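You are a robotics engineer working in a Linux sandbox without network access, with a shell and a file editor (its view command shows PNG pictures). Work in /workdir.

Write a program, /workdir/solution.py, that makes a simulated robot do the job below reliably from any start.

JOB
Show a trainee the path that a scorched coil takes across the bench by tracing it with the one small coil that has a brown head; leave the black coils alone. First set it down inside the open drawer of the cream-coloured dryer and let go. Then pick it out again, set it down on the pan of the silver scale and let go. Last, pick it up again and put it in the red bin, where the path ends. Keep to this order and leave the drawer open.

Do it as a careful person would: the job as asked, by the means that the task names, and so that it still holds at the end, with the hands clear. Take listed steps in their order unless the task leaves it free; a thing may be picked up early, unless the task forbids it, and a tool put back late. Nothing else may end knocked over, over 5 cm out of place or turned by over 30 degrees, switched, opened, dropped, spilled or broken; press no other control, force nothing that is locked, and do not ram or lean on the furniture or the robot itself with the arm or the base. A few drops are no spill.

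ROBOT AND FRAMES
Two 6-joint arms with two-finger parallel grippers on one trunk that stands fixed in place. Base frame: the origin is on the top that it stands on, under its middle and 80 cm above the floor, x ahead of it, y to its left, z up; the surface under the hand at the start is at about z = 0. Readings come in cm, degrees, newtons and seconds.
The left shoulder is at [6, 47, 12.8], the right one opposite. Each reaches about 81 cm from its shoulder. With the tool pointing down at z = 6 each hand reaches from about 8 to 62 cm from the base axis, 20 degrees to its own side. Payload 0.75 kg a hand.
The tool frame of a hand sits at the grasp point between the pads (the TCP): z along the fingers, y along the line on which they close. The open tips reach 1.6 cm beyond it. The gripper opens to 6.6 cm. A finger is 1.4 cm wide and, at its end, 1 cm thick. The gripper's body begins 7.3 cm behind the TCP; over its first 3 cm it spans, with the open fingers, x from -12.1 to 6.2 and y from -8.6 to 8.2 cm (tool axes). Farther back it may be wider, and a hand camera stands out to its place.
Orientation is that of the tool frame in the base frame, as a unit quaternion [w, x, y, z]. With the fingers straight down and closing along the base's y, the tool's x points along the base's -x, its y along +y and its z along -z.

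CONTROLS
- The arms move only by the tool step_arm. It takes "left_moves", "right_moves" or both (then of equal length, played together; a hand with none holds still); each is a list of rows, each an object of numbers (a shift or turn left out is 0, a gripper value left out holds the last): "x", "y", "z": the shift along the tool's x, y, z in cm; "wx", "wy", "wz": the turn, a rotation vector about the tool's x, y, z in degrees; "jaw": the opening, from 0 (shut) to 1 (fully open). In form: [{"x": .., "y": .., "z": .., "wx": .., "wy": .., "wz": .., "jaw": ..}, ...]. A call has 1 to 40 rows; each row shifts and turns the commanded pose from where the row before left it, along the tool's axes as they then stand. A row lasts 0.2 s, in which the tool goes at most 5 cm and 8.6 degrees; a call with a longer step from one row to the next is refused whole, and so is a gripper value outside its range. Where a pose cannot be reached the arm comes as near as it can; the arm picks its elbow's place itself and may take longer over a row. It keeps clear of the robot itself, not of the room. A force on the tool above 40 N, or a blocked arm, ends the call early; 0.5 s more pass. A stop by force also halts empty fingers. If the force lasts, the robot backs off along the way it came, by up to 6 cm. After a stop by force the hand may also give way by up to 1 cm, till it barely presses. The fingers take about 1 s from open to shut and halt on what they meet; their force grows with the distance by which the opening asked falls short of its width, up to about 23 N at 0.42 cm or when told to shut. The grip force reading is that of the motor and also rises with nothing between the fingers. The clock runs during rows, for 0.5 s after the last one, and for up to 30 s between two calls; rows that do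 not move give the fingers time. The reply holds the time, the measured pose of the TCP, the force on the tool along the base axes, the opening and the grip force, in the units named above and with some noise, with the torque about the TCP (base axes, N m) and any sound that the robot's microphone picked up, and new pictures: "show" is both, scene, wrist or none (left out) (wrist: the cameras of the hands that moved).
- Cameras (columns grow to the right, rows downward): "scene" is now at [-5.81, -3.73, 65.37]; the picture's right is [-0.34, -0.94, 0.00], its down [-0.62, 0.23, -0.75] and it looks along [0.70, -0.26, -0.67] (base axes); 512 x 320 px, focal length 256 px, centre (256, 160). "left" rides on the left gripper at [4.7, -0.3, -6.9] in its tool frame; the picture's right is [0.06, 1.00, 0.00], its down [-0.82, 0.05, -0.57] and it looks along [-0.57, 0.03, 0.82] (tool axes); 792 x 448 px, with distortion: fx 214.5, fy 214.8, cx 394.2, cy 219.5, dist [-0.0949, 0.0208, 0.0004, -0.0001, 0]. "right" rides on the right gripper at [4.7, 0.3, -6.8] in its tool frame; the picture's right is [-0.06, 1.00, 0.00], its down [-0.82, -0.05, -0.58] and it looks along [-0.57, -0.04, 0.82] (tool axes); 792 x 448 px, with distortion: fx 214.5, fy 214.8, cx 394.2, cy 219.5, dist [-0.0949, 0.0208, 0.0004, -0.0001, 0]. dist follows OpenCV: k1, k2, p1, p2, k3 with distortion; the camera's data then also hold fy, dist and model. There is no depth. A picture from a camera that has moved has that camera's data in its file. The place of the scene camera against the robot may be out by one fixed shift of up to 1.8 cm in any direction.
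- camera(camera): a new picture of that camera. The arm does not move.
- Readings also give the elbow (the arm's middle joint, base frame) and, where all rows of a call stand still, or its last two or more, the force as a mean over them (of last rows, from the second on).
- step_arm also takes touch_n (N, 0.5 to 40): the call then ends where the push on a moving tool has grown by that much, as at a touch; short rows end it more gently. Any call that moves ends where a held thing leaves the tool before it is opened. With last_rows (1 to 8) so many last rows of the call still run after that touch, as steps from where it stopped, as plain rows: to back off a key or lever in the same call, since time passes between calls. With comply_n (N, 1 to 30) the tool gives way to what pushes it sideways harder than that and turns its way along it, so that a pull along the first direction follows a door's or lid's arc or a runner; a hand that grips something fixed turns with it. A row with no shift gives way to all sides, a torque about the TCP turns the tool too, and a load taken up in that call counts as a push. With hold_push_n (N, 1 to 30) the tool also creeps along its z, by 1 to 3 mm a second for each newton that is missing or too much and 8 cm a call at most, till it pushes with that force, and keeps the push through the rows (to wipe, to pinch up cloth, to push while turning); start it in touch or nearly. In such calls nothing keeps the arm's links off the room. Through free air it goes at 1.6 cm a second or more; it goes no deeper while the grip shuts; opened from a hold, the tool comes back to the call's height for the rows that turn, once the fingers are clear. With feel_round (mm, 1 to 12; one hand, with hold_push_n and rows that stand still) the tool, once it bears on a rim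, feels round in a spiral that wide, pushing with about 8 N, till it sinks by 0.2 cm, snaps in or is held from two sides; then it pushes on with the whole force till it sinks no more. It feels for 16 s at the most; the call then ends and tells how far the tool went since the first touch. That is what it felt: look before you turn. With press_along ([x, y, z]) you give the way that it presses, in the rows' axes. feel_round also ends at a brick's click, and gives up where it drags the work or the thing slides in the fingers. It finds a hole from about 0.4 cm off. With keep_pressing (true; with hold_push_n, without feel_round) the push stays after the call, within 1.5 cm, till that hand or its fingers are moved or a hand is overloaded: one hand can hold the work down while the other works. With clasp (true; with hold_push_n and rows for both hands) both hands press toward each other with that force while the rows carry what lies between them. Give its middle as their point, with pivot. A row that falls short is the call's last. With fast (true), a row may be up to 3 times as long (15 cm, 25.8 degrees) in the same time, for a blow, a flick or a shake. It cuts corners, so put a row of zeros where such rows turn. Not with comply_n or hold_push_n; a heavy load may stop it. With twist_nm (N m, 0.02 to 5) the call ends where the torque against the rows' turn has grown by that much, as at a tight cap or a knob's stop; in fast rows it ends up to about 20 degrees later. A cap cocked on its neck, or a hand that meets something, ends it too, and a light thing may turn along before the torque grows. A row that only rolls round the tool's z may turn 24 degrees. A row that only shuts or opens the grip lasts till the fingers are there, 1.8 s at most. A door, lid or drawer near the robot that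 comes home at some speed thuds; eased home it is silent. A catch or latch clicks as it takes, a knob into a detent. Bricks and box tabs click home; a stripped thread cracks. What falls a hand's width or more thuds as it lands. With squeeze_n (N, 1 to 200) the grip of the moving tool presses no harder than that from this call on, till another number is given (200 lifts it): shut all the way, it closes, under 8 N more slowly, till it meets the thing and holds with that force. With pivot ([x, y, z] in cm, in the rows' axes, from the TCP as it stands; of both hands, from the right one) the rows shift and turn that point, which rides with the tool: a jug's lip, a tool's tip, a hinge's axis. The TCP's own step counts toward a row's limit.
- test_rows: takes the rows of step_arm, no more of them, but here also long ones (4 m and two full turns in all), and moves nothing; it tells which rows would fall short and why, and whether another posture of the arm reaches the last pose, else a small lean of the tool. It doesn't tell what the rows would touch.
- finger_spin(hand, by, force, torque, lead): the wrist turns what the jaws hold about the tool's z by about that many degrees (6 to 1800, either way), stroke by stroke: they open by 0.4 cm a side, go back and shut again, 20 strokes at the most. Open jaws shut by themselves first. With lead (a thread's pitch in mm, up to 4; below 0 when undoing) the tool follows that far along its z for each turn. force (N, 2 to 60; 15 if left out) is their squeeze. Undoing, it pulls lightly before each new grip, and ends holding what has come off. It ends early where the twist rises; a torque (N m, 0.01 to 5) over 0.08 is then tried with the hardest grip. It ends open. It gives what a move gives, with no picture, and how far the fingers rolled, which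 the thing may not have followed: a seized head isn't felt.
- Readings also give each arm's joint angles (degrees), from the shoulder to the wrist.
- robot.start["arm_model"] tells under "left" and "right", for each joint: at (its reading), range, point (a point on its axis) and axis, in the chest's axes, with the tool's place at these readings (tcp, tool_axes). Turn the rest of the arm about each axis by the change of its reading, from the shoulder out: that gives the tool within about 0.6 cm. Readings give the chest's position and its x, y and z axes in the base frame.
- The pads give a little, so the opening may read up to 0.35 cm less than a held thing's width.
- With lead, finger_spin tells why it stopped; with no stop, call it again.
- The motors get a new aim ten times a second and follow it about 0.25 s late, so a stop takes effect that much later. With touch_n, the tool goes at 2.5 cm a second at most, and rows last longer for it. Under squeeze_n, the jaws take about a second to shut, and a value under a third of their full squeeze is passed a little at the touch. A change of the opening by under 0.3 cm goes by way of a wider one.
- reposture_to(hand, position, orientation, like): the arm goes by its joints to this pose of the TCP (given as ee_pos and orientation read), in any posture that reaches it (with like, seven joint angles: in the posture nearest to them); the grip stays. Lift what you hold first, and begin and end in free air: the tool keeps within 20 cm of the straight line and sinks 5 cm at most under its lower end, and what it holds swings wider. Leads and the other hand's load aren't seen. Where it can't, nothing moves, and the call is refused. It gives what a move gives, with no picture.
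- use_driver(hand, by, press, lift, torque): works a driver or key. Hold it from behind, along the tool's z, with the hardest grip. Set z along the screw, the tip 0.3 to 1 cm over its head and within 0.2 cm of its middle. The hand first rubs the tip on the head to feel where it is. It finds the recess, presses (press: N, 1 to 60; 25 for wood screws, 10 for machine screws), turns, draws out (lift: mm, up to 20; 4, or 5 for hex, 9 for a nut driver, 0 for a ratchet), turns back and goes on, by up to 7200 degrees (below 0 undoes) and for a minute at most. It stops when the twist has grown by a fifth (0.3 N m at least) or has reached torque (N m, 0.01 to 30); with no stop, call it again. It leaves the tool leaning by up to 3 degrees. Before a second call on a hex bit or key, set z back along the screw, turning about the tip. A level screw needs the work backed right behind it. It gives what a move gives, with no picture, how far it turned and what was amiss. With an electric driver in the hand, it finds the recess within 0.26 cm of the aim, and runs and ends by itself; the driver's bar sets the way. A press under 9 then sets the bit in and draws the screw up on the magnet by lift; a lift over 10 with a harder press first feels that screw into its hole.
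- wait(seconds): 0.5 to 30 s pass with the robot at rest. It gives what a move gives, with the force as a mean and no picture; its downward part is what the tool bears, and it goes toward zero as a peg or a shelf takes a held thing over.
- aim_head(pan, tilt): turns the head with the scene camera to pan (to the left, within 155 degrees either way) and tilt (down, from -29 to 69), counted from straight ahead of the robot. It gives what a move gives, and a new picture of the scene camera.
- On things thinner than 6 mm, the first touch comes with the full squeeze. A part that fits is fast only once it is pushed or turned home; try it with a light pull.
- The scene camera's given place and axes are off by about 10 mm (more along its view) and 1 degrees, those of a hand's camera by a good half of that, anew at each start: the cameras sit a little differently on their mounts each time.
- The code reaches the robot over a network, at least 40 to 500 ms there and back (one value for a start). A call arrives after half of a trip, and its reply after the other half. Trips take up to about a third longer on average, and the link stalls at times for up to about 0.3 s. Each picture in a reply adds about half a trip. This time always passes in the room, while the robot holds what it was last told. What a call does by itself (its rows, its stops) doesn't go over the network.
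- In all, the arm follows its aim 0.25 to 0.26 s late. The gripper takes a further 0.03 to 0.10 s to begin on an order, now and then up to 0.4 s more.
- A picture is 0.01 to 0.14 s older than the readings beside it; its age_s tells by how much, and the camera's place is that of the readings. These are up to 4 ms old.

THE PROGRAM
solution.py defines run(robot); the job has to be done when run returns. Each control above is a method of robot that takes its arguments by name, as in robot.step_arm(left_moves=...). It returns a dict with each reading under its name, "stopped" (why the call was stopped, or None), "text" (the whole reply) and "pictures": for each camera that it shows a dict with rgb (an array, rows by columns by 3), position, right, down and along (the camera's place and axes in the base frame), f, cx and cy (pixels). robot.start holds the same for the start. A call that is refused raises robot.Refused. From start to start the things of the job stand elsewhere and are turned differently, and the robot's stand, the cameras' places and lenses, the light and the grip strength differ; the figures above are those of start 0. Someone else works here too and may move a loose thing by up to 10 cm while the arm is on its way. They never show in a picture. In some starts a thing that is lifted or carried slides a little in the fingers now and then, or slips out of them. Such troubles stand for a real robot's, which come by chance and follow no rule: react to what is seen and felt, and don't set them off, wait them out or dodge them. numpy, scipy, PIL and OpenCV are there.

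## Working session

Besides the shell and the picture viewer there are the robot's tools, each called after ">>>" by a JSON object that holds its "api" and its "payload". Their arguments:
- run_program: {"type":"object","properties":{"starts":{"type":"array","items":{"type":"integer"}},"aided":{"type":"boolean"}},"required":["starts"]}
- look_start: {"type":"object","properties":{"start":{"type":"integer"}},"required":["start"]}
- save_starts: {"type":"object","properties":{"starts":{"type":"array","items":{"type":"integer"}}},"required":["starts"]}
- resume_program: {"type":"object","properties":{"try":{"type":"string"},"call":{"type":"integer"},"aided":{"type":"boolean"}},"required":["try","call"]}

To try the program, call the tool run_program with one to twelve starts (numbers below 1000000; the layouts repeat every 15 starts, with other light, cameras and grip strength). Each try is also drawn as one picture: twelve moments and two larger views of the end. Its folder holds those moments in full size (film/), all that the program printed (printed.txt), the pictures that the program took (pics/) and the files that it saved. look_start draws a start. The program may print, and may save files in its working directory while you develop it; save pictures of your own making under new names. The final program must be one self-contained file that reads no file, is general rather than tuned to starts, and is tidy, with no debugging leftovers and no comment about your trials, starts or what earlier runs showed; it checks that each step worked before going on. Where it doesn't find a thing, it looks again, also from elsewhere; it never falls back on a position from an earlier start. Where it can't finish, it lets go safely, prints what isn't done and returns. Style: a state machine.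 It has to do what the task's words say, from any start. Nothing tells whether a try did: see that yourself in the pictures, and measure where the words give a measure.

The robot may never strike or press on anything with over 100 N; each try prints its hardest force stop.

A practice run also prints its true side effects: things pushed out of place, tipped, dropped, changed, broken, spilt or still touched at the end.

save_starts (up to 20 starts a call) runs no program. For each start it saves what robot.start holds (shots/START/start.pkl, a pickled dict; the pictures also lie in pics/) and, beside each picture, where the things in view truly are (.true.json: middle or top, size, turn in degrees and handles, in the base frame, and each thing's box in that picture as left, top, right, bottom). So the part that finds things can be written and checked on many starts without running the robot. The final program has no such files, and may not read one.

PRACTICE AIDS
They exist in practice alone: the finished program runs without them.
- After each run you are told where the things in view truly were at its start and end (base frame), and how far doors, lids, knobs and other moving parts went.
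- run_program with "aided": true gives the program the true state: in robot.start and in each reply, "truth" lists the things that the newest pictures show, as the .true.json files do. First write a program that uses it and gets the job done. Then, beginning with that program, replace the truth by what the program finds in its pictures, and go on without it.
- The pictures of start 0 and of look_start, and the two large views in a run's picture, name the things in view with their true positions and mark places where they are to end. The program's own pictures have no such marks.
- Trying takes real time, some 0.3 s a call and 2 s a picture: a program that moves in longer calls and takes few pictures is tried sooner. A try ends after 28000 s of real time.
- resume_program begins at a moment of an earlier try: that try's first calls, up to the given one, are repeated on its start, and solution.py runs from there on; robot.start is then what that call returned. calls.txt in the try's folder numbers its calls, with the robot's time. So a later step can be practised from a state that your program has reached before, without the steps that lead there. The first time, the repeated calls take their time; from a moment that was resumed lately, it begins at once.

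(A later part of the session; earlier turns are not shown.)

>>> {"api": "run_program", "payload": {"starts": [120,123,124,128,129,131,132,133], "aided": true}}

```text
start 120: the program ran to its end; ended at 882 s after 259 calls; force stops 0; side effects: none; picture: runs/014_start120/film.png
truly, at the start (base frame, cm): coil part middle [29.2, -22.0, 3.4], turned 73.0 degrees; dryer drawer tray top [35.0, -49.0, 3.0], turned -90.0 degrees; parts scale pan top [60.6, -25.5, 1.8], turned -90.0 degrees; reject bin middle [46.9, 0.5, 2.5], turned -138.0 degrees; coil part middle [38.4, 48.8, 14.2], turned -92.0 degrees; coil part middle [47.2, 48.6, 14.2], turned -91.0 degrees; coil part middle [47.1, 42.6, 14.2], turned -91.0 degrees; coil part middle [47.3, 54.7, 14.2], turned -91.0 degrees; coil part middle [38.2, 36.6, 14.2], turned -91.0 degrees; coil part middle [38.6, 61.0, 14.2], turned -91.0 degrees; rework tray middle [45.0, 48.5, 6.0], turned -91.0 degrees; coil part middle [47.0, 36.5, 14.2], turned -91.0 degrees; coil part middle [47.4, 60.9, 14.2], turned -91.0 degrees; coil part middle [29.8, 61.2, 14.2], turned -90.0 degrees; coil part middle [38.4, 74.0, 14.2], turned -90.0 degrees; coil part middle [42.8, 74.0, 14.2], turned -90.0 degrees
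truly, at the end (base frame, cm): coil part middle [47.1, 0.5, 3.8], turned -48.0 degrees; parts scale pan top [60.6, -25.5, 1.8], turned -90.0 degrees; reject bin middle [46.9, 0.5, 2.5], turned -138.0 degrees; coil part middle [38.4, 48.8, 14.2], turned -92.0 degrees; coil part middle [47.2, 48.6, 14.2], turned -91.0 degrees; coil part middle [47.1, 42.6, 14.2], turned -91.0 degrees; coil part middle [47.3, 54.7, 14.2], turned -91.0 degrees; coil part middle [29.5, 42.9, 14.2], turned -91.0 degrees; coil part middle [38.2, 36.6, 14.2], turned -91.0 degrees; coil part middle [29.7, 55.1, 14.2], turned -91.0 degrees; coil part middle [38.6, 61.0, 14.2], turned -91.0 degrees; rework tray middle [45.0, 48.5, 6.0], turned -91.0 degrees; coil part middle [47.0, 36.5, 14.2], turned -91.0 degrees; coil part middle [47.4, 60.9, 14.2], turned -91.0 degrees; coil part middle [29.8, 61.2, 14.2], turned -90.0 degrees; dryer heat switch middle [48.0, -49.0, 15.6], turned to 0.0 degrees (shut 0.0, open 90.0)
truly, parts that move: parts scale tare button slides from 0 (shut) to 2 (open) mm: -0 at the start, -0 to -0 on the way, -0 at the end; dryer drawer slides from 0 (shut) to 160 (open) mm: 160 at the start, 156.1 to 160 on the way, 158.2 at the end; dryer power switch turns from 0 (shut) to 90 (open) degrees: 0 at the start, 0 to 0 on the way, 0 at the end; dryer heat switch turns from 0 (shut) to 90 (open) degrees: 0 at the start, 0 to 0 on the way, 0 at the end; press ram slides from 0 (shut) to 31 (open) mm: -0 at the start, -0 to -0 on the way, -0 at the end; press lever turns from 0 (shut) to 65 (open) degrees: -0 at the start, -0 to -0 on the way, -0 at the end
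HOOK drops {1: 0.68, 0: 0.88}
A move ended early: hook slip
The coil is not in the hand
The coil is in its place at the dryer's drawer
A move ended early: hook slip
The coil is not in the hand
The coil is in its place at the scale
The coil is in its place at the red bin
The path is traced
clea surv park surv find chec appr gras carr reco lost find comb chec appr gras carr set_ find chec appr gras carr reco lost find comb chec appr appr appr find chec appr find comb chec appr gras carr set_ find chec appr gras carr set_ find chec fini | 881.8 s, real 1766

start 123: the program ran to its end; ended at 780 s after 254 calls; force stops 0; side effects: none; picture: runs/014_start123/film.png
truly, at the start (base frame, cm): coil part middle [36.3, -18.9, 3.4], turned 80.0 degrees; dryer drawer tray top [35.0, -49.0, 3.0], turned -90.0 degrees; parts scale pan top [57.7, -25.5, 1.8], turned -90.0 degrees; reject bin middle [49.0, 5.6, 2.5], turned 151.0 degrees; coil part middle [38.4, 48.8, 14.2], turned -92.0 degrees; coil part middle [47.2, 48.6, 14.2], turned -91.0 degrees; dryer power switch middle [48.0, -40.5, 15.6], turned to 0.0 degrees (shut 0.0, open 90.0); coil part middle [47.1, 42.5, 14.2], turned -91.0 degrees; coil part middle [47.3, 54.7, 14.2], turned -91.0 degrees; coil part middle [29.5, 42.9, 14.2], turned -91.0 degrees; coil part middle [38.2, 36.6, 14.2], turned -91.0 degrees; coil part middle [29.7, 55.0, 14.2], turned -91.0 degrees; coil part middle [38.7, 61.0, 14.2], turned -91.0 degrees; dryer heat switch middle [48.0, -49.0, 15.6], turned to 0.0 degrees (shut 0.0, open 90.0); coil part middle [47.0, 36.5, 14.2], turned -91.0 degrees; rework tray middle [45.0, 48.5, 6.0], turned -91.0 degrees
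truly, at the end (base frame, cm): coil part middle [49.6, 5.8, 3.8], turned -59.0 degrees; dryer drawer tray top [35.0, -49.0, 3.0], turned -90.0 degrees; parts scale pan top [57.7, -25.2, 1.8], turned -93.0 degrees; reject bin middle [49.0, 5.6, 2.5], turned 152.0 degrees; coil part middle [38.4, 48.8, 14.2], turned -92.0 degrees; coil part middle [47.2, 48.6, 14.2], turned -91.0 degrees; coil part middle [47.1, 42.5, 14.2], turned -91.0 degrees; coil part middle [47.3, 54.7, 14.2], turned -91.0 degrees; coil part middle [29.5, 42.9, 14.2], turned -91.0 degrees; coil part middle [38.2, 36.6, 14.2], turned -91.0 degrees; coil part middle [29.7, 55.0, 14.2], turned -91.0 degrees; coil part middle [38.7, 61.0, 14.2], turned -91.0 degrees; coil part middle [47.0, 36.5, 14.2], turned -91.0 degrees; rework tray middle [45.0, 48.5, 6.0], turned -91.0 degrees; coil part middle [47.4, 60.9, 14.2], turned -91.0 degrees; coil part middle [29.8, 61.2, 14.2], turned -90.0 degrees
truly, parts that move: dryer power switch turns from 0 (shut) to 90 (open) degrees: 0 at the start, 0 to 0 on the way, -0 at the end; dryer heat switch turns from 0 (shut) to 90 (open) degrees: 0 at the start, 0 to 0 on the way, 0 at the end; dryer drawer slides from 0 (shut) to 160 (open) mm: 160 at the start, 159.5 to 160 on the way, 160 at the end; dryer start button slides from 0 (shut) to 4 (open) mm: -0 at the start, -0 to -0 on the way, -0 at the end; parts scale tare button slides from 0 (shut) to 2 (open) mm: -0 at the start, -0 to -0 on the way, -0 at the end
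HOOK drops {0: 0.06, 1: 0.79}
A move ended early: hook slip
The coil is not in the hand
The coil is in its place at the dryer's drawer
A move ended early: hook slip
The coil is not in the hand
The coil is in its place at the scale
The coil is in its place at the red bin
The path is traced
clea surv find chec appr gras carr reco lost find comb chec appr gras carr set_ set_ find chec appr find chec appr find chec appr gras carr reco lost find comb chec appr find chec appr gras carr set_ find chec appr gras carr set_ find chec fini | 780.3 s, real 1570

start 124: the program ran to its end; ended at 559 s after 216 calls; force stops 0; side effects: none; picture: runs/014_start124/film.png
truly, at the start (base frame, cm): coil part middle [8.0, -16.7, 3.4], turned 132.0 degrees; dryer drawer tray top [35.0, -34.0, 3.0], turned -90.0 degrees; parts scale pan top [33.1, -10.5, 1.8], turned -90.0 degrees; reject bin middle [8.4, 17.1, 2.5], turned -22.0 degrees; parts scale middle [31.3, -10.5, 0.9], turned -90.0 degrees; press lever middle [29.9, 29.0, 27.8], turned to -0.0 degrees (shut 0.0, open 65.0); parts scale tare button middle [22.7, -16.0, 1.9], slid to -0.0 (shut 0.0, open 0.2); dryer heat switch middle [48.0, -34.0, 15.6], turned to 0.0 degrees (shut 0.0, open 90.0); dryer start button middle [48.0, -42.5, 14.6], slid to -0.0 (shut 0.0, open 0.4); pass bin middle [46.3, 15.0, 2.5], turned -90.0 degrees; dryer drawer middle [30.5, -34.0, 4.9], slid to 16.0 (shut 0.0, open 16.0); dryer power switch middle [48.0, -25.5, 15.6], turned to 0.0 degrees (shut 0.0, open 90.0); press ram middle [28.5, 33.0, 16.8], slid to -0.0 (shut 0.0, open 3.1); antistatic brush middle [27.0, -55.0, 1.7], turned -20.0 degrees; lid middle [55.0, -58.0, 10.6], turned -90.0 degrees;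 alcohol spray bottle middle [30.0, -72.0, 11.2], turned 110.0 degrees
truly, at the end (base frame, cm): coil part middle [7.9, 16.6, 3.8], turned 42.0 degrees; dryer drawer tray top [35.5, -34.0, 3.0], turned -90.0 degrees; parts scale pan top [33.1, -10.5, 1.8], turned -90.0 degrees; reject bin middle [8.4, 17.2, 2.5], turned -22.0 degrees; press lever middle [29.9, 29.0, 27.8], turned to -0.0 degrees (shut 0.0, open 65.0); dryer start button middle [48.0, -42.5, 14.6], slid to -0.0 (shut 0.0, open 0.4); coil part middle [38.2, 51.6, 14.2], turned -91.0 degrees; coil part middle [47.0, 51.5, 14.2], turned -91.0 degrees; dryer heat switch middle [48.0, -34.0, 15.6], turned to 0.0 degrees (shut 0.0, open 90.0); coil part middle [47.1, 57.5, 14.2], turned -91.0 degrees; press ram middle [28.5, 33.0, 16.8], slid to -0.0 (shut 0.0, open 3.1); coil part middle [29.6, 57.9, 14.2], turned -91.0 degrees; coil part middle [38.4, 63.8, 14.2], turned -92.0 degrees; coil part middle [47.2, 63.6, 14.2], turned -91.0 degrees; dryer power switch middle [48.0, -25.5, 15.6], turned to 0.0 degrees (shut 0.0, open 90.0); lid middle [55.0, -58.0, 10.6], turned -90.0 degrees
truly, parts that move: press lever turns from 0 (shut) to 65 (open) degrees: -0 at the start, -0 to -0 on the way, -0 at the end; parts scale tare button slides from 0 (shut) to 2 (open) mm: -0 at the start, -0 to -0 on the way, -0 at the end; dryer heat switch turns from 0 (shut) to 90 (open) degrees: 0 at the start, 0 to 0 on the way, 0 at the end; dryer start button slides from 0 (shut) to 4 (open) mm: -0 at the start, -0 to -0 on the way, -0 at the end; dryer drawer slides from 0 (shut) to 160 (open) mm: 160 at the start, 151.2 to 160 on the way, 154.9 at the end; dryer power switch turns from 0 (shut) to 90 (open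) degrees: 0 at the start, 0 to 0 on the way, 0 at the end; press ram slides from 0 (shut) to 31 (open) mm: -0 at the start, -0 to -0 on the way, -0 at the end
HOOK drops {1: 0.8, 2: 0.26}
The coil is in its place at the dryer's drawer
A move ended early: hook slip
The coil is not in the hand
The coil is in its place at the scale
A move ended early: hook slip
The coil is not in the hand
The coil is in its place at the red bin
The path is traced
clea surv find comb chec appr gras carr set_ find chec appr gras carr reco lost find comb chec appr gras carr set_ find chec appr gras carr reco lost find comb chec appr gras carr set_ find chec fini | 559.2 s, real 1195

start 128: the program ran to its end; ended at 986 s after 289 calls; force stops 1, the hardest at 40 N; side effects: scale was pushed out of place; picture: runs/014_start128/film.png
truly, at the start (base frame, cm): coil part middle [10.2, -22.1, 3.4], turned 83.0 degrees; dryer drawer tray top [35.0, -49.0, 3.0], turned -90.0 degrees; parts scale pan top [38.7, -25.5, 1.8], turned -90.0 degrees; reject bin middle [21.6, 4.2, 2.5], turned 169.0 degrees; coil part middle [38.4, 48.8, 14.2], turned -92.0 degrees; coil part middle [47.2, 48.6, 14.2], turned -91.0 degrees; coil part middle [47.1, 42.6, 14.2], turned -91.0 degrees; coil part middle [47.3, 54.7, 14.2], turned -91.0 degrees; coil part middle [29.5, 42.9, 14.2], turned -91.0 degrees; coil part middle [38.2, 36.6, 14.2], turned -91.0 degrees; coil part middle [29.7, 55.1, 14.2], turned -91.0 degrees; coil part middle [38.6, 61.0, 14.2], turned -91.0 degrees; coil part middle [47.0, 36.5, 14.2], turned -91.0 degrees; coil part middle [47.4, 60.9, 14.2], turned -91.0 degrees; coil part middle [29.8, 61.2, 14.2], turned -90.0 degrees; rework tray middle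 [45.0, 48.5, 6.0], turned -91.0 degrees
truly, at the end (base frame, cm): coil part middle [21.7, 4.3, 3.8], turned -161.0 degrees; dryer drawer tray top [35.0, -49.0, 3.0], turned -90.0 degrees; parts scale pan top [37.5, -20.0, 1.8], turned -105.0 degrees; reject bin middle [21.6, 4.2, 2.5], turned 169.0 degrees; coil part middle [38.4, 48.8, 14.2], turned -92.0 degrees; coil part middle [47.2, 48.6, 14.2], turned -91.0 degrees; coil part middle [47.1, 42.6, 14.2], turned -91.0 degrees; coil part middle [47.3, 54.7, 14.2], turned -91.0 degrees; coil part middle [29.5, 42.9, 14.2], turned -91.0 degrees; coil part middle [38.2, 36.6, 14.2], turned -91.0 degrees; coil part middle [29.7, 55.1, 14.2], turned -91.0 degrees; coil part middle [38.6, 61.0, 14.2], turned -91.0 degrees; coil part middle [47.0, 36.5, 14.2], turned -91.0 degrees; coil part middle [47.4, 60.9, 14.2], turned -91.0 degrees; coil part middle [29.8, 61.2, 14.2], turned -90.0 degrees; rework tray middle [45.0, 48.5, 6.0], turned -91.0 degrees
truly, parts that move: parts scale tare button slides from 0 (shut) to 2 (open) mm: -0 at the start, -0 to -0 on the way, -0 at the end; dryer drawer slides from 0 (shut) to 160 (open) mm: 160 at the start, 158.2 to 160 on the way, 160 at the end; dryer heat switch turns from 0 (shut) to 90 (open) degrees: 0 at the start, 0 to 0 on the way, 0 at the end; dryer power switch turns from 0 (shut) to 90 (open) degrees: 0 at the start, 0 to 0 on the way, 0 at the end; dryer start button slides from 0 (shut) to 4 (open) mm: -0 at the start, -0 to -0 on the way, -0 at the end; press lever turns from 0 (shut) to 65 (open) degrees: -0 at the start, -0 to -0 on the way, -0 at the end; press ram slides from 0 (shut) to 31 (open) mm: -0 at the start, -0 to -0 on the way, -0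 at the end
HOOK drops {0: 0.18, 1: 0.47}
A move ended early: hook slip
The coil is not in the hand
The coil is in its place at the dryer's drawer
A move ended early: hook slip
The coil is not in the hand
A move ended early: stopped in row 5 (right hand): the force on the tool passed its limit at 40 N (the readings are from after the stop); the commanded pose is now the measured one
The coil is in its place at the scale
The coil is in its place at the red bin
The path is traced
clea surv find chec appr gras carr reco lost find comb chec appr appr gras carr set_ find chec appr gras carr reco lost find comb chec appr appr gras find chec appr find comb chec appr reco find chec appr appr appr gras carr set_ find chec appr gras carr set_ find chec fini | 985.7 s, real 1801

start 129: the program ran to its end; ended at 714 s after 284 calls; force stops 0; side effects: none; picture: runs/014_start129/film.png
truly, at the start (base frame, cm): coil part middle [32.3, -26.1, 3.4], turned -121.0 degrees; dryer drawer tray top [35.0, -49.0, 3.0], turned -90.0 degrees; parts scale pan top [59.5, -25.5, 1.8], turned -90.0 degrees; reject bin middle [56.8, 3.7, 2.5], turned -172.0 degrees; coil part middle [38.4, 48.8, 14.2], turned -92.0 degrees; coil part middle [47.2, 48.6, 14.2], turned -91.0 degrees; coil part middle [47.1, 42.5, 14.2], turned -91.0 degrees; coil part middle [47.3, 54.7, 14.2], turned -91.0 degrees; coil part middle [38.2, 36.6, 14.2], turned -91.0 degrees; coil part middle [29.5, 42.9, 14.2], turned -91.0 degrees; coil part middle [29.7, 55.0, 14.2], turned -91.0 degrees; coil part middle [47.0, 36.5, 14.2], turned -91.0 degrees; coil part middle [38.7, 61.0, 14.2], turned -91.0 degrees; coil part middle [29.8, 61.2, 14.2], turned -90.0 degrees; rework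 tray middle [45.0, 48.5, 6.0], turned -91.0 degrees; dryer power switch middle [48.0, -40.5, 15.6], turned to 0.0 degrees (shut 0.0, open 90.0)
truly, at the end (base frame, cm): coil part middle [58.8, 1.8, 1.1], turned -105.0 degrees; dryer drawer tray top [35.0, -49.0, 3.0], turned -90.0 degrees; parts scale pan top [59.5, -25.5, 1.8], turned -90.0 degrees; reject bin middle [56.9, 3.8, 2.5], turned -171.0 degrees; coil part middle [38.4, 48.8, 14.2], turned -92.0 degrees; coil part middle [47.2, 48.6, 14.2], turned -91.0 degrees; coil part middle [47.1, 42.5, 14.2], turned -91.0 degrees; coil part middle [47.3, 54.7, 14.2], turned -91.0 degrees; coil part middle [38.2, 36.6, 14.2], turned -91.0 degrees; coil part middle [29.5, 42.9, 14.2], turned -91.0 degrees; coil part middle [29.7, 55.0, 14.2], turned -91.0 degrees; coil part middle [47.0, 36.5, 14.2], turned -91.0 degrees; coil part middle [38.7, 61.0, 14.2], turned -91.0 degrees; coil part middle [47.4, 60.9, 14.2], turned -91.0 degrees; coil part middle [29.8, 61.2, 14.2], turned -90.0 degrees; rework tray middle [45.0, 48.5, 6.0], turned -91.0 degrees
truly, parts that move: dryer power switch turns from 0 (shut) to 90 (open) degrees: 0 at the start, 0 to 0 on the way, 0 at the end; tenth test probe slides from 0 (shut) to 6 (open) mm: -0 at the start, -0 to -0 on the way, -0 at the end; parts scale tare button slides from 0 (shut) to 2 (open) mm: -0 at the start, -0 to -0 on the way, -0 at the end; dryer drawer slides from 0 (shut) to 160 (open) mm: 160 at the start, 159.1 to 160 on the way, 160 at the end; dryer heat switch turns from 0 (shut) to 90 (open) degrees: 0 at the start, 0 to 0 on the way, 0 at the end; dryer start button slides from 0 (shut) to 4 (open) mm: -0 at the start, -0 to -0 on the way,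 -0 at the end; press lever turns from 0 (shut) to 65 (open) degrees: -0 at the start, -0 to -0 on the way, -0 at the end; press ram slides from 0 (shut) to 31 (open) mm: -0 at the start, -0 to -0 on the way, -0 at the end
HOOK drops {2: 0.4, 1: 0.84}
The coil is in its place at the dryer's drawer
A move ended early: hook slip
The coil is not in the hand
The coil is in its place at the scale
A move ended early: hook slip
The coil is not in the hand
The hand cannot get to the red bin as it holds the coil
The coil is in its place at the red bin
The path is traced
clea surv find chec appr gras carr set_ find chec appr gras carr reco lost find comb chec appr gras carr set_ find chec appr gras carr reco lost find comb chec appr gras carr set_ regr find chec appr gras carr set_ find chec fini | 714.1 s, real 1514

start 131: the program ran to its end; ended at 575 s after 217 calls; force stops 0; side effects: none; picture: runs/014_start131/film.png
truly, at the start (base frame, cm): coil part middle [26.4, -32.9, 3.4], turned -75.0 degrees; dryer drawer tray top [35.0, -54.0, 3.0], turned -90.0 degrees; parts scale pan top [48.3, -30.5, 1.8], turned -90.0 degrees; reject bin middle [46.8, -1.6, 2.5], turned 174.0 degrees; coil part middle [29.7, 50.0, 14.2], turned -91.0 degrees; coil part middle [29.8, 56.2, 14.2], turned -90.0 degrees; coil part middle [38.4, 43.8, 14.2], turned -92.0 degrees; coil part middle [29.5, 37.9, 14.2], turned -91.0 degrees; coil part middle [38.7, 56.0, 14.2], turned -91.0 degrees; dryer power switch middle [48.0, -45.5, 15.6], turned to 0.0 degrees (shut 0.0, open 90.0); coil part middle [47.3, 49.7, 14.2], turned -91.0 degrees; coil part middle [47.2, 43.6, 14.2], turned -91.0 degrees; coil part middle [38.2, 31.6, 14.2], turned -91.0 degrees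; dryer heat switch middle [48.0, -54.0, 15.6], turned to 0.0 degrees (shut 0.0, open 90.0); coil part middle [47.4, 55.9, 14.2], turned -91.0 degrees; coil part middle [47.1, 37.5, 14.2], turned -91.0 degrees
truly, at the end (base frame, cm): coil part middle [47.9, -1.8, 3.8], turned -82.0 degrees; dryer drawer tray top [35.1, -54.0, 3.0], turned -90.0 degrees; parts scale pan top [48.3, -30.5, 1.8], turned -90.0 degrees; reject bin middle [46.8, -1.6, 2.5], turned 175.0 degrees; coil part middle [29.7, 50.0, 14.2], turned -91.0 degrees; coil part middle [29.8, 56.2, 14.2], turned -90.0 degrees; coil part middle [38.4, 43.8, 14.2], turned -92.0 degrees; coil part middle [29.5, 37.9, 14.2], turned -91.0 degrees; coil part middle [38.7, 56.0, 14.2], turned -91.0 degrees; coil part middle [47.3, 49.7, 14.2], turned -91.0 degrees; coil part middle [47.2, 43.6, 14.2], turned -91.0 degrees; coil part middle [38.2, 31.6, 14.2], turned -91.0 degrees; coil part middle [47.4, 55.9, 14.2], turned -91.0 degrees; coil part middle [47.1, 37.5, 14.2], turned -91.0 degrees; dryer power switch middle [48.0, -45.5, 15.6], turned to 0.0 degrees (shut 0.0, open 90.0); dryer heat switch middle [48.0, -54.0, 15.6], turned to 0.0 degrees (shut 0.0, open 90.0)
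truly, parts that move: dryer power switch turns from 0 (shut) to 90 (open) degrees: 0 at the start, 0 to 0 on the way, 0 at the end; dryer heat switch turns from 0 (shut) to 90 (open) degrees: 0 at the start, 0 to 0 on the way, 0 at the end; dryer drawer slides from 0 (shut) to 160 (open) mm: 160 at the start, 158.4 to 160 on the way, 158.5 at the end; parts scale tare button slides from 0 (shut) to 2 (open) mm: -0 at the start, -0 to -0 on the way, -0 at the end; dryer start button slides from 0 (shut) to 4 (open) mm: -0 at the start, -0 to -0 on the way, -0 at the end; press lever turns from 0 (shut) to 65 (open) degrees: -0 at the start, -0 to -0 on the way, -0 at the end; press ram slides from 0 (shut) to 31 (open) mm: -0 at the start, -0 to -0 on the way, -0 at the end
HOOK drops {1: 0.46, 2: 0.59}
The coil is in its place at the dryer's drawer
A move ended early: hook slip
The coil is not in the hand
The coil is in its place at the scale
A move ended early: hook slip
The coil is not in the hand
The coil is in its place at the red bin
The path is traced
clea surv find chec appr gras carr set_ find chec appr gras carr reco lost find comb chec appr gras carr set_ find chec appr gras carr reco lost find comb chec appr gras carr set_ find chec fini | 575.3 s, real 1242

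start 132: the program ran to its end; ended at 616 s after 153 calls; force stops 0; side effects: none; picture: runs/014_start132/film.png
truly, at the start (base frame, cm): coil part middle [9.4, -31.5, 3.4], turned -117.0 degrees; dryer drawer tray top [35.0, -49.0, 3.0], turned -90.0 degrees; parts scale pan top [27.1, -25.5, 1.8], turned -90.0 degrees; reject bin middle [15.1, 4.6, 2.5], turned 160.0 degrees; coil part middle [38.4, 48.8, 14.2], turned -92.0 degrees; coil part middle [47.2, 48.6, 14.2], turned -91.0 degrees; coil part middle [47.1, 42.6, 14.2], turned -91.0 degrees; coil part middle [47.3, 54.7, 14.2], turned -91.0 degrees; coil part middle [29.5, 42.9, 14.2], turned -91.0 degrees; coil part middle [38.2, 36.6, 14.2], turned -91.0 degrees; coil part middle [29.7, 55.1, 14.2], turned -91.0 degrees; coil part middle [38.6, 61.0, 14.2], turned -91.0 degrees; dryer heat switch middle [48.0, -49.0, 15.6], turned to 0.0 degrees (shut 0.0, open 90.0); dryer power switch middle [48.0, -40.5, 15.6], turned to 0.0 degrees (shut 0.0, open 90.0); rework tray middle [45.0, 48.5, 6.0], turned -91.0 degrees; coil part middle [29.8, 61.2, 14.2], turned -90.0 degrees
truly, at the end (base frame, cm): coil part middle [31.0, -43.8, 3.7], turned 148.0 degrees; dryer drawer tray top [35.0, -49.0, 3.0], turned -90.0 degrees; parts scale pan top [27.1, -25.5, 1.8], turned -90.0 degrees; reject bin middle [15.1, 4.6, 2.5], turned 160.0 degrees; coil part middle [38.4, 48.8, 14.2], turned -92.0 degrees; dryer power switch middle [48.0, -40.5, 15.6], turned to 0.0 degrees (shut 0.0, open 90.0); coil part middle [47.2, 48.6, 14.2], turned -91.0 degrees; coil part middle [47.1, 42.6, 14.2], turned -91.0 degrees; coil part middle [47.3, 54.7, 14.2], turned -91.0 degrees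; coil part middle [29.5, 42.9, 14.2], turned -91.0 degrees; coil part middle [38.2, 36.6, 14.2], turned -91.0 degrees; coil part middle [29.7, 55.1, 14.2], turned -91.0 degrees; coil part middle [38.6, 61.0, 14.2], turned -91.0 degrees; coil part middle [47.0, 36.5, 14.2], turned -91.0 degrees; dryer heat switch middle [48.0, -49.0, 15.6], turned to 0.0 degrees (shut 0.0, open 90.0); coil part middle [47.4, 60.9, 14.2], turned -91.0 degrees
truly, parts that move: dryer heat switch turns from 0 (shut) to 90 (open) degrees: 0 at the start, 0 to 0 on the way, 0 at the end; dryer power switch turns from 0 (shut) to 90 (open) degrees: 0 at the start, 0 to 0 on the way, 0 at the end; parts scale tare button slides from 0 (shut) to 2 (open) mm: -0 at the start, -0 to -0 on the way, -0 at the end; dryer drawer slides from 0 (shut) to 160 (open) mm: 160 at the start, 159.2 to 160 on the way, 160 at the end; dryer start button slides from 0 (shut) to 4 (open) mm: -0 at the start, -0 to -0 on the way, -0 at the end
HOOK drops {2: 0.15, 1: 0.08}
The coil is in its place at the dryer's drawer
A move ended early: hook slip
The coil is not in the hand
There is no room for the hand at the coil
There is no room for the hand at the coil
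There is no room for the hand at the coil
There is no room for the hand at the coil
There is no room for the hand at the coil
There is no room for the hand at the coil
There is no room for the hand at the coil
There is no room for the hand at the coil
Not done: the coil to the scale, the coil to the red bin
clea surv find comb chec appr gras carr set_ find chec appr gras carr reco lost find comb chec appr gras find chec appr find chec appr find chec appr find chec appr find chec appr find chec appr find chec appr find chec appr find chec give | 615.5 s, real 1355

start 133: the program ran to its end; ended at 284 s after 67 calls; force stops 0; side effects: tray22 brownc was dropped, not set down; picture: runs/014_start133/film.png
truly, at the start (base frame, cm): coil part middle [11.2, -30.0, 3.4], turned 166.0 degrees; dryer drawer tray top [35.0, -49.0, 3.0], turned -90.0 degrees; parts scale pan top [31.7, -25.5, 1.8], turned -90.0 degrees; reject bin middle [23.9, -6.6, 2.5], turned 3.0 degrees; coil part middle [38.4, 48.8, 14.2], turned -92.0 degrees; coil part middle [47.2, 48.6, 14.2], turned -91.0 degrees; coil part middle [47.1, 42.5, 14.2], turned -91.0 degrees; coil part middle [47.3, 54.7, 14.2], turned -91.0 degrees; coil part middle [38.2, 36.6, 14.2], turned -91.0 degrees; coil part middle [29.5, 42.9, 14.2], turned -91.0 degrees; dryer heat switch middle [48.0, -49.0, 15.6], turned to 0.0 degrees (shut 0.0, open 90.0); coil part middle [29.7, 55.0, 14.2], turned -91.0 degrees; dryer power switch middle [48.0, -40.5, 15.6], turned to 0.0 degrees (shut 0.0, open 90.0); coil part middle [47.0, 36.5, 14.2], turned -91.0 degrees; coil part middle [38.7, 61.0, 14.2], turned -91.0 degrees; coil part middle [47.4, 60.9, 14.2], turned -91.0 degrees
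truly, at the end (base frame, cm): coil part middle [19.5, -42.0, 0.7], turned -46.0 degrees; dryer drawer tray top [35.0, -49.0, 3.0], turned -90.0 degrees; parts scale pan top [31.7, -25.5, 1.8], turned -90.0 degrees; reject bin middle [23.9, -6.6, 2.5], turned 3.0 degrees; coil part middle [38.4, 48.8, 14.2], turned -92.0 degrees; coil part middle [47.2, 48.6, 14.2], turned -91.0 degrees; coil part middle [47.1, 42.5, 14.2], turned -91.0 degrees; coil part middle [47.3, 54.7, 14.2], turned -91.0 degrees; coil part middle [38.2, 36.6, 14.2], turned -91.0 degrees; coil part middle [29.5, 42.9, 14.2], turned -91.0 degrees; coil part middle [29.7, 55.0, 14.2], turned -91.0 degrees; coil part middle [47.0, 36.5, 14.2], turned -91.0 degrees; coil part middle [38.7, 61.0, 14.2], turned -91.0 degrees; coil part middle [47.4, 60.9, 14.2], turned -91.0 degrees; rework tray middle [45.0, 48.5, 6.0], turned -91.0 degrees; coil part middle [29.8, 61.2, 14.2], turned -90.0 degrees
truly, parts that move: dryer heat switch turns from 0 (shut) to 90 (open) degrees: 0 at the start, 0 to 0 on the way, 0 at the end; dryer power switch turns from 0 (shut) to 90 (open) degrees: 0 at the start, 0 to 0 on the way, 0 at the end; parts scale tare button slides from 0 (shut) to 2 (open) mm: -0 at the start, -0 to -0 on the way, -0 at the end; dryer drawer slides from 0 (shut) to 160 (open) mm: 160 at the start, 160 to 160 on the way, 160 at the end
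HOOK drops {0: 0.62, 2: 0.3}
A move ended early: hook slip
The coil is not in the hand
There is no room for the hand at the coil
There is no room for the hand at the coil
There is no room for the hand at the coil
There is no room for the hand at the coil
There is no room for the hand at the coil
There is no room for the hand at the coil
There is no room for the hand at the coil
There is no room for the hand at the coil
There is no room for the hand at the coil
Not done: the coil to the dryer's drawer, the coil to the scale, the coil to the red bin
clea surv find chec appr gras carr reco lost find comb chec appr find chec appr find chec appr find chec appr find chec appr find chec appr find chec appr find chec appr find chec appr give | 283.9 s, real 610
```

```bash
cd /workdir && ls && wc -l dev/p*.py && cat mk.sh
```

```text
coil.txt
dev
dev_bak_013
e1.py
e2.py
e3.py
e4.py
e5.py
e6.py
e7.py
mk.sh
o39.txt
o40.txt
pics
runs
shots
show_truth.py
solution.py
start0
t1.py
t10.py
t11.py
t12.py
t13.py
t14.py
t15.py
t16.py
t17.py
t18.py
t19.py
t2.py
t20.py
t21.py
t22.py
t23.py
t24.py
t25.py
t26.py
t27.py
t28.py
t29.py
t3.py
t30.py
t31.py
t32.py
t33.py
t34.py
t35.py
t36.py
t37.py
t38.py
t39.py
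t4.py
t40.py
t41.py
t42.py
t43.py
t44.py
t45.py
t46.py
t5.py
t6.py
t7.py
t8.py
t9.py
  311 dev/p1_core.py
  121 dev/p2_things.py
  266 dev/p3_arm.py
  213 dev/p4_find.py
  113 dev/p5_plan.py
  358 dev/p6_job.py
   79 dev/p9_dev.py
 1461 total
#!/bin/bash
# ./mk.sh -> dev/all.py only; ./mk.sh dev -> solution with wrapper; ./mk.sh faults 'SALT=..' -> with fault hook; ./mk.sh final -> clean solution
cd /workdir/dev && cat p1_core.py p2_things.py p3_arm.py p4_find.py p5_plan.py p6_job.py > all.py
[ "$1" = dev ] && cat all.py p9_dev.py > ../solution.py
[ "$1" = faults ] && { cat all.py p9_dev.py ${3:-hook_faults.py}; echo "$2"; } > ../solution.py
[ "$1" = final ] && cp all.py ../solution.py
true
```

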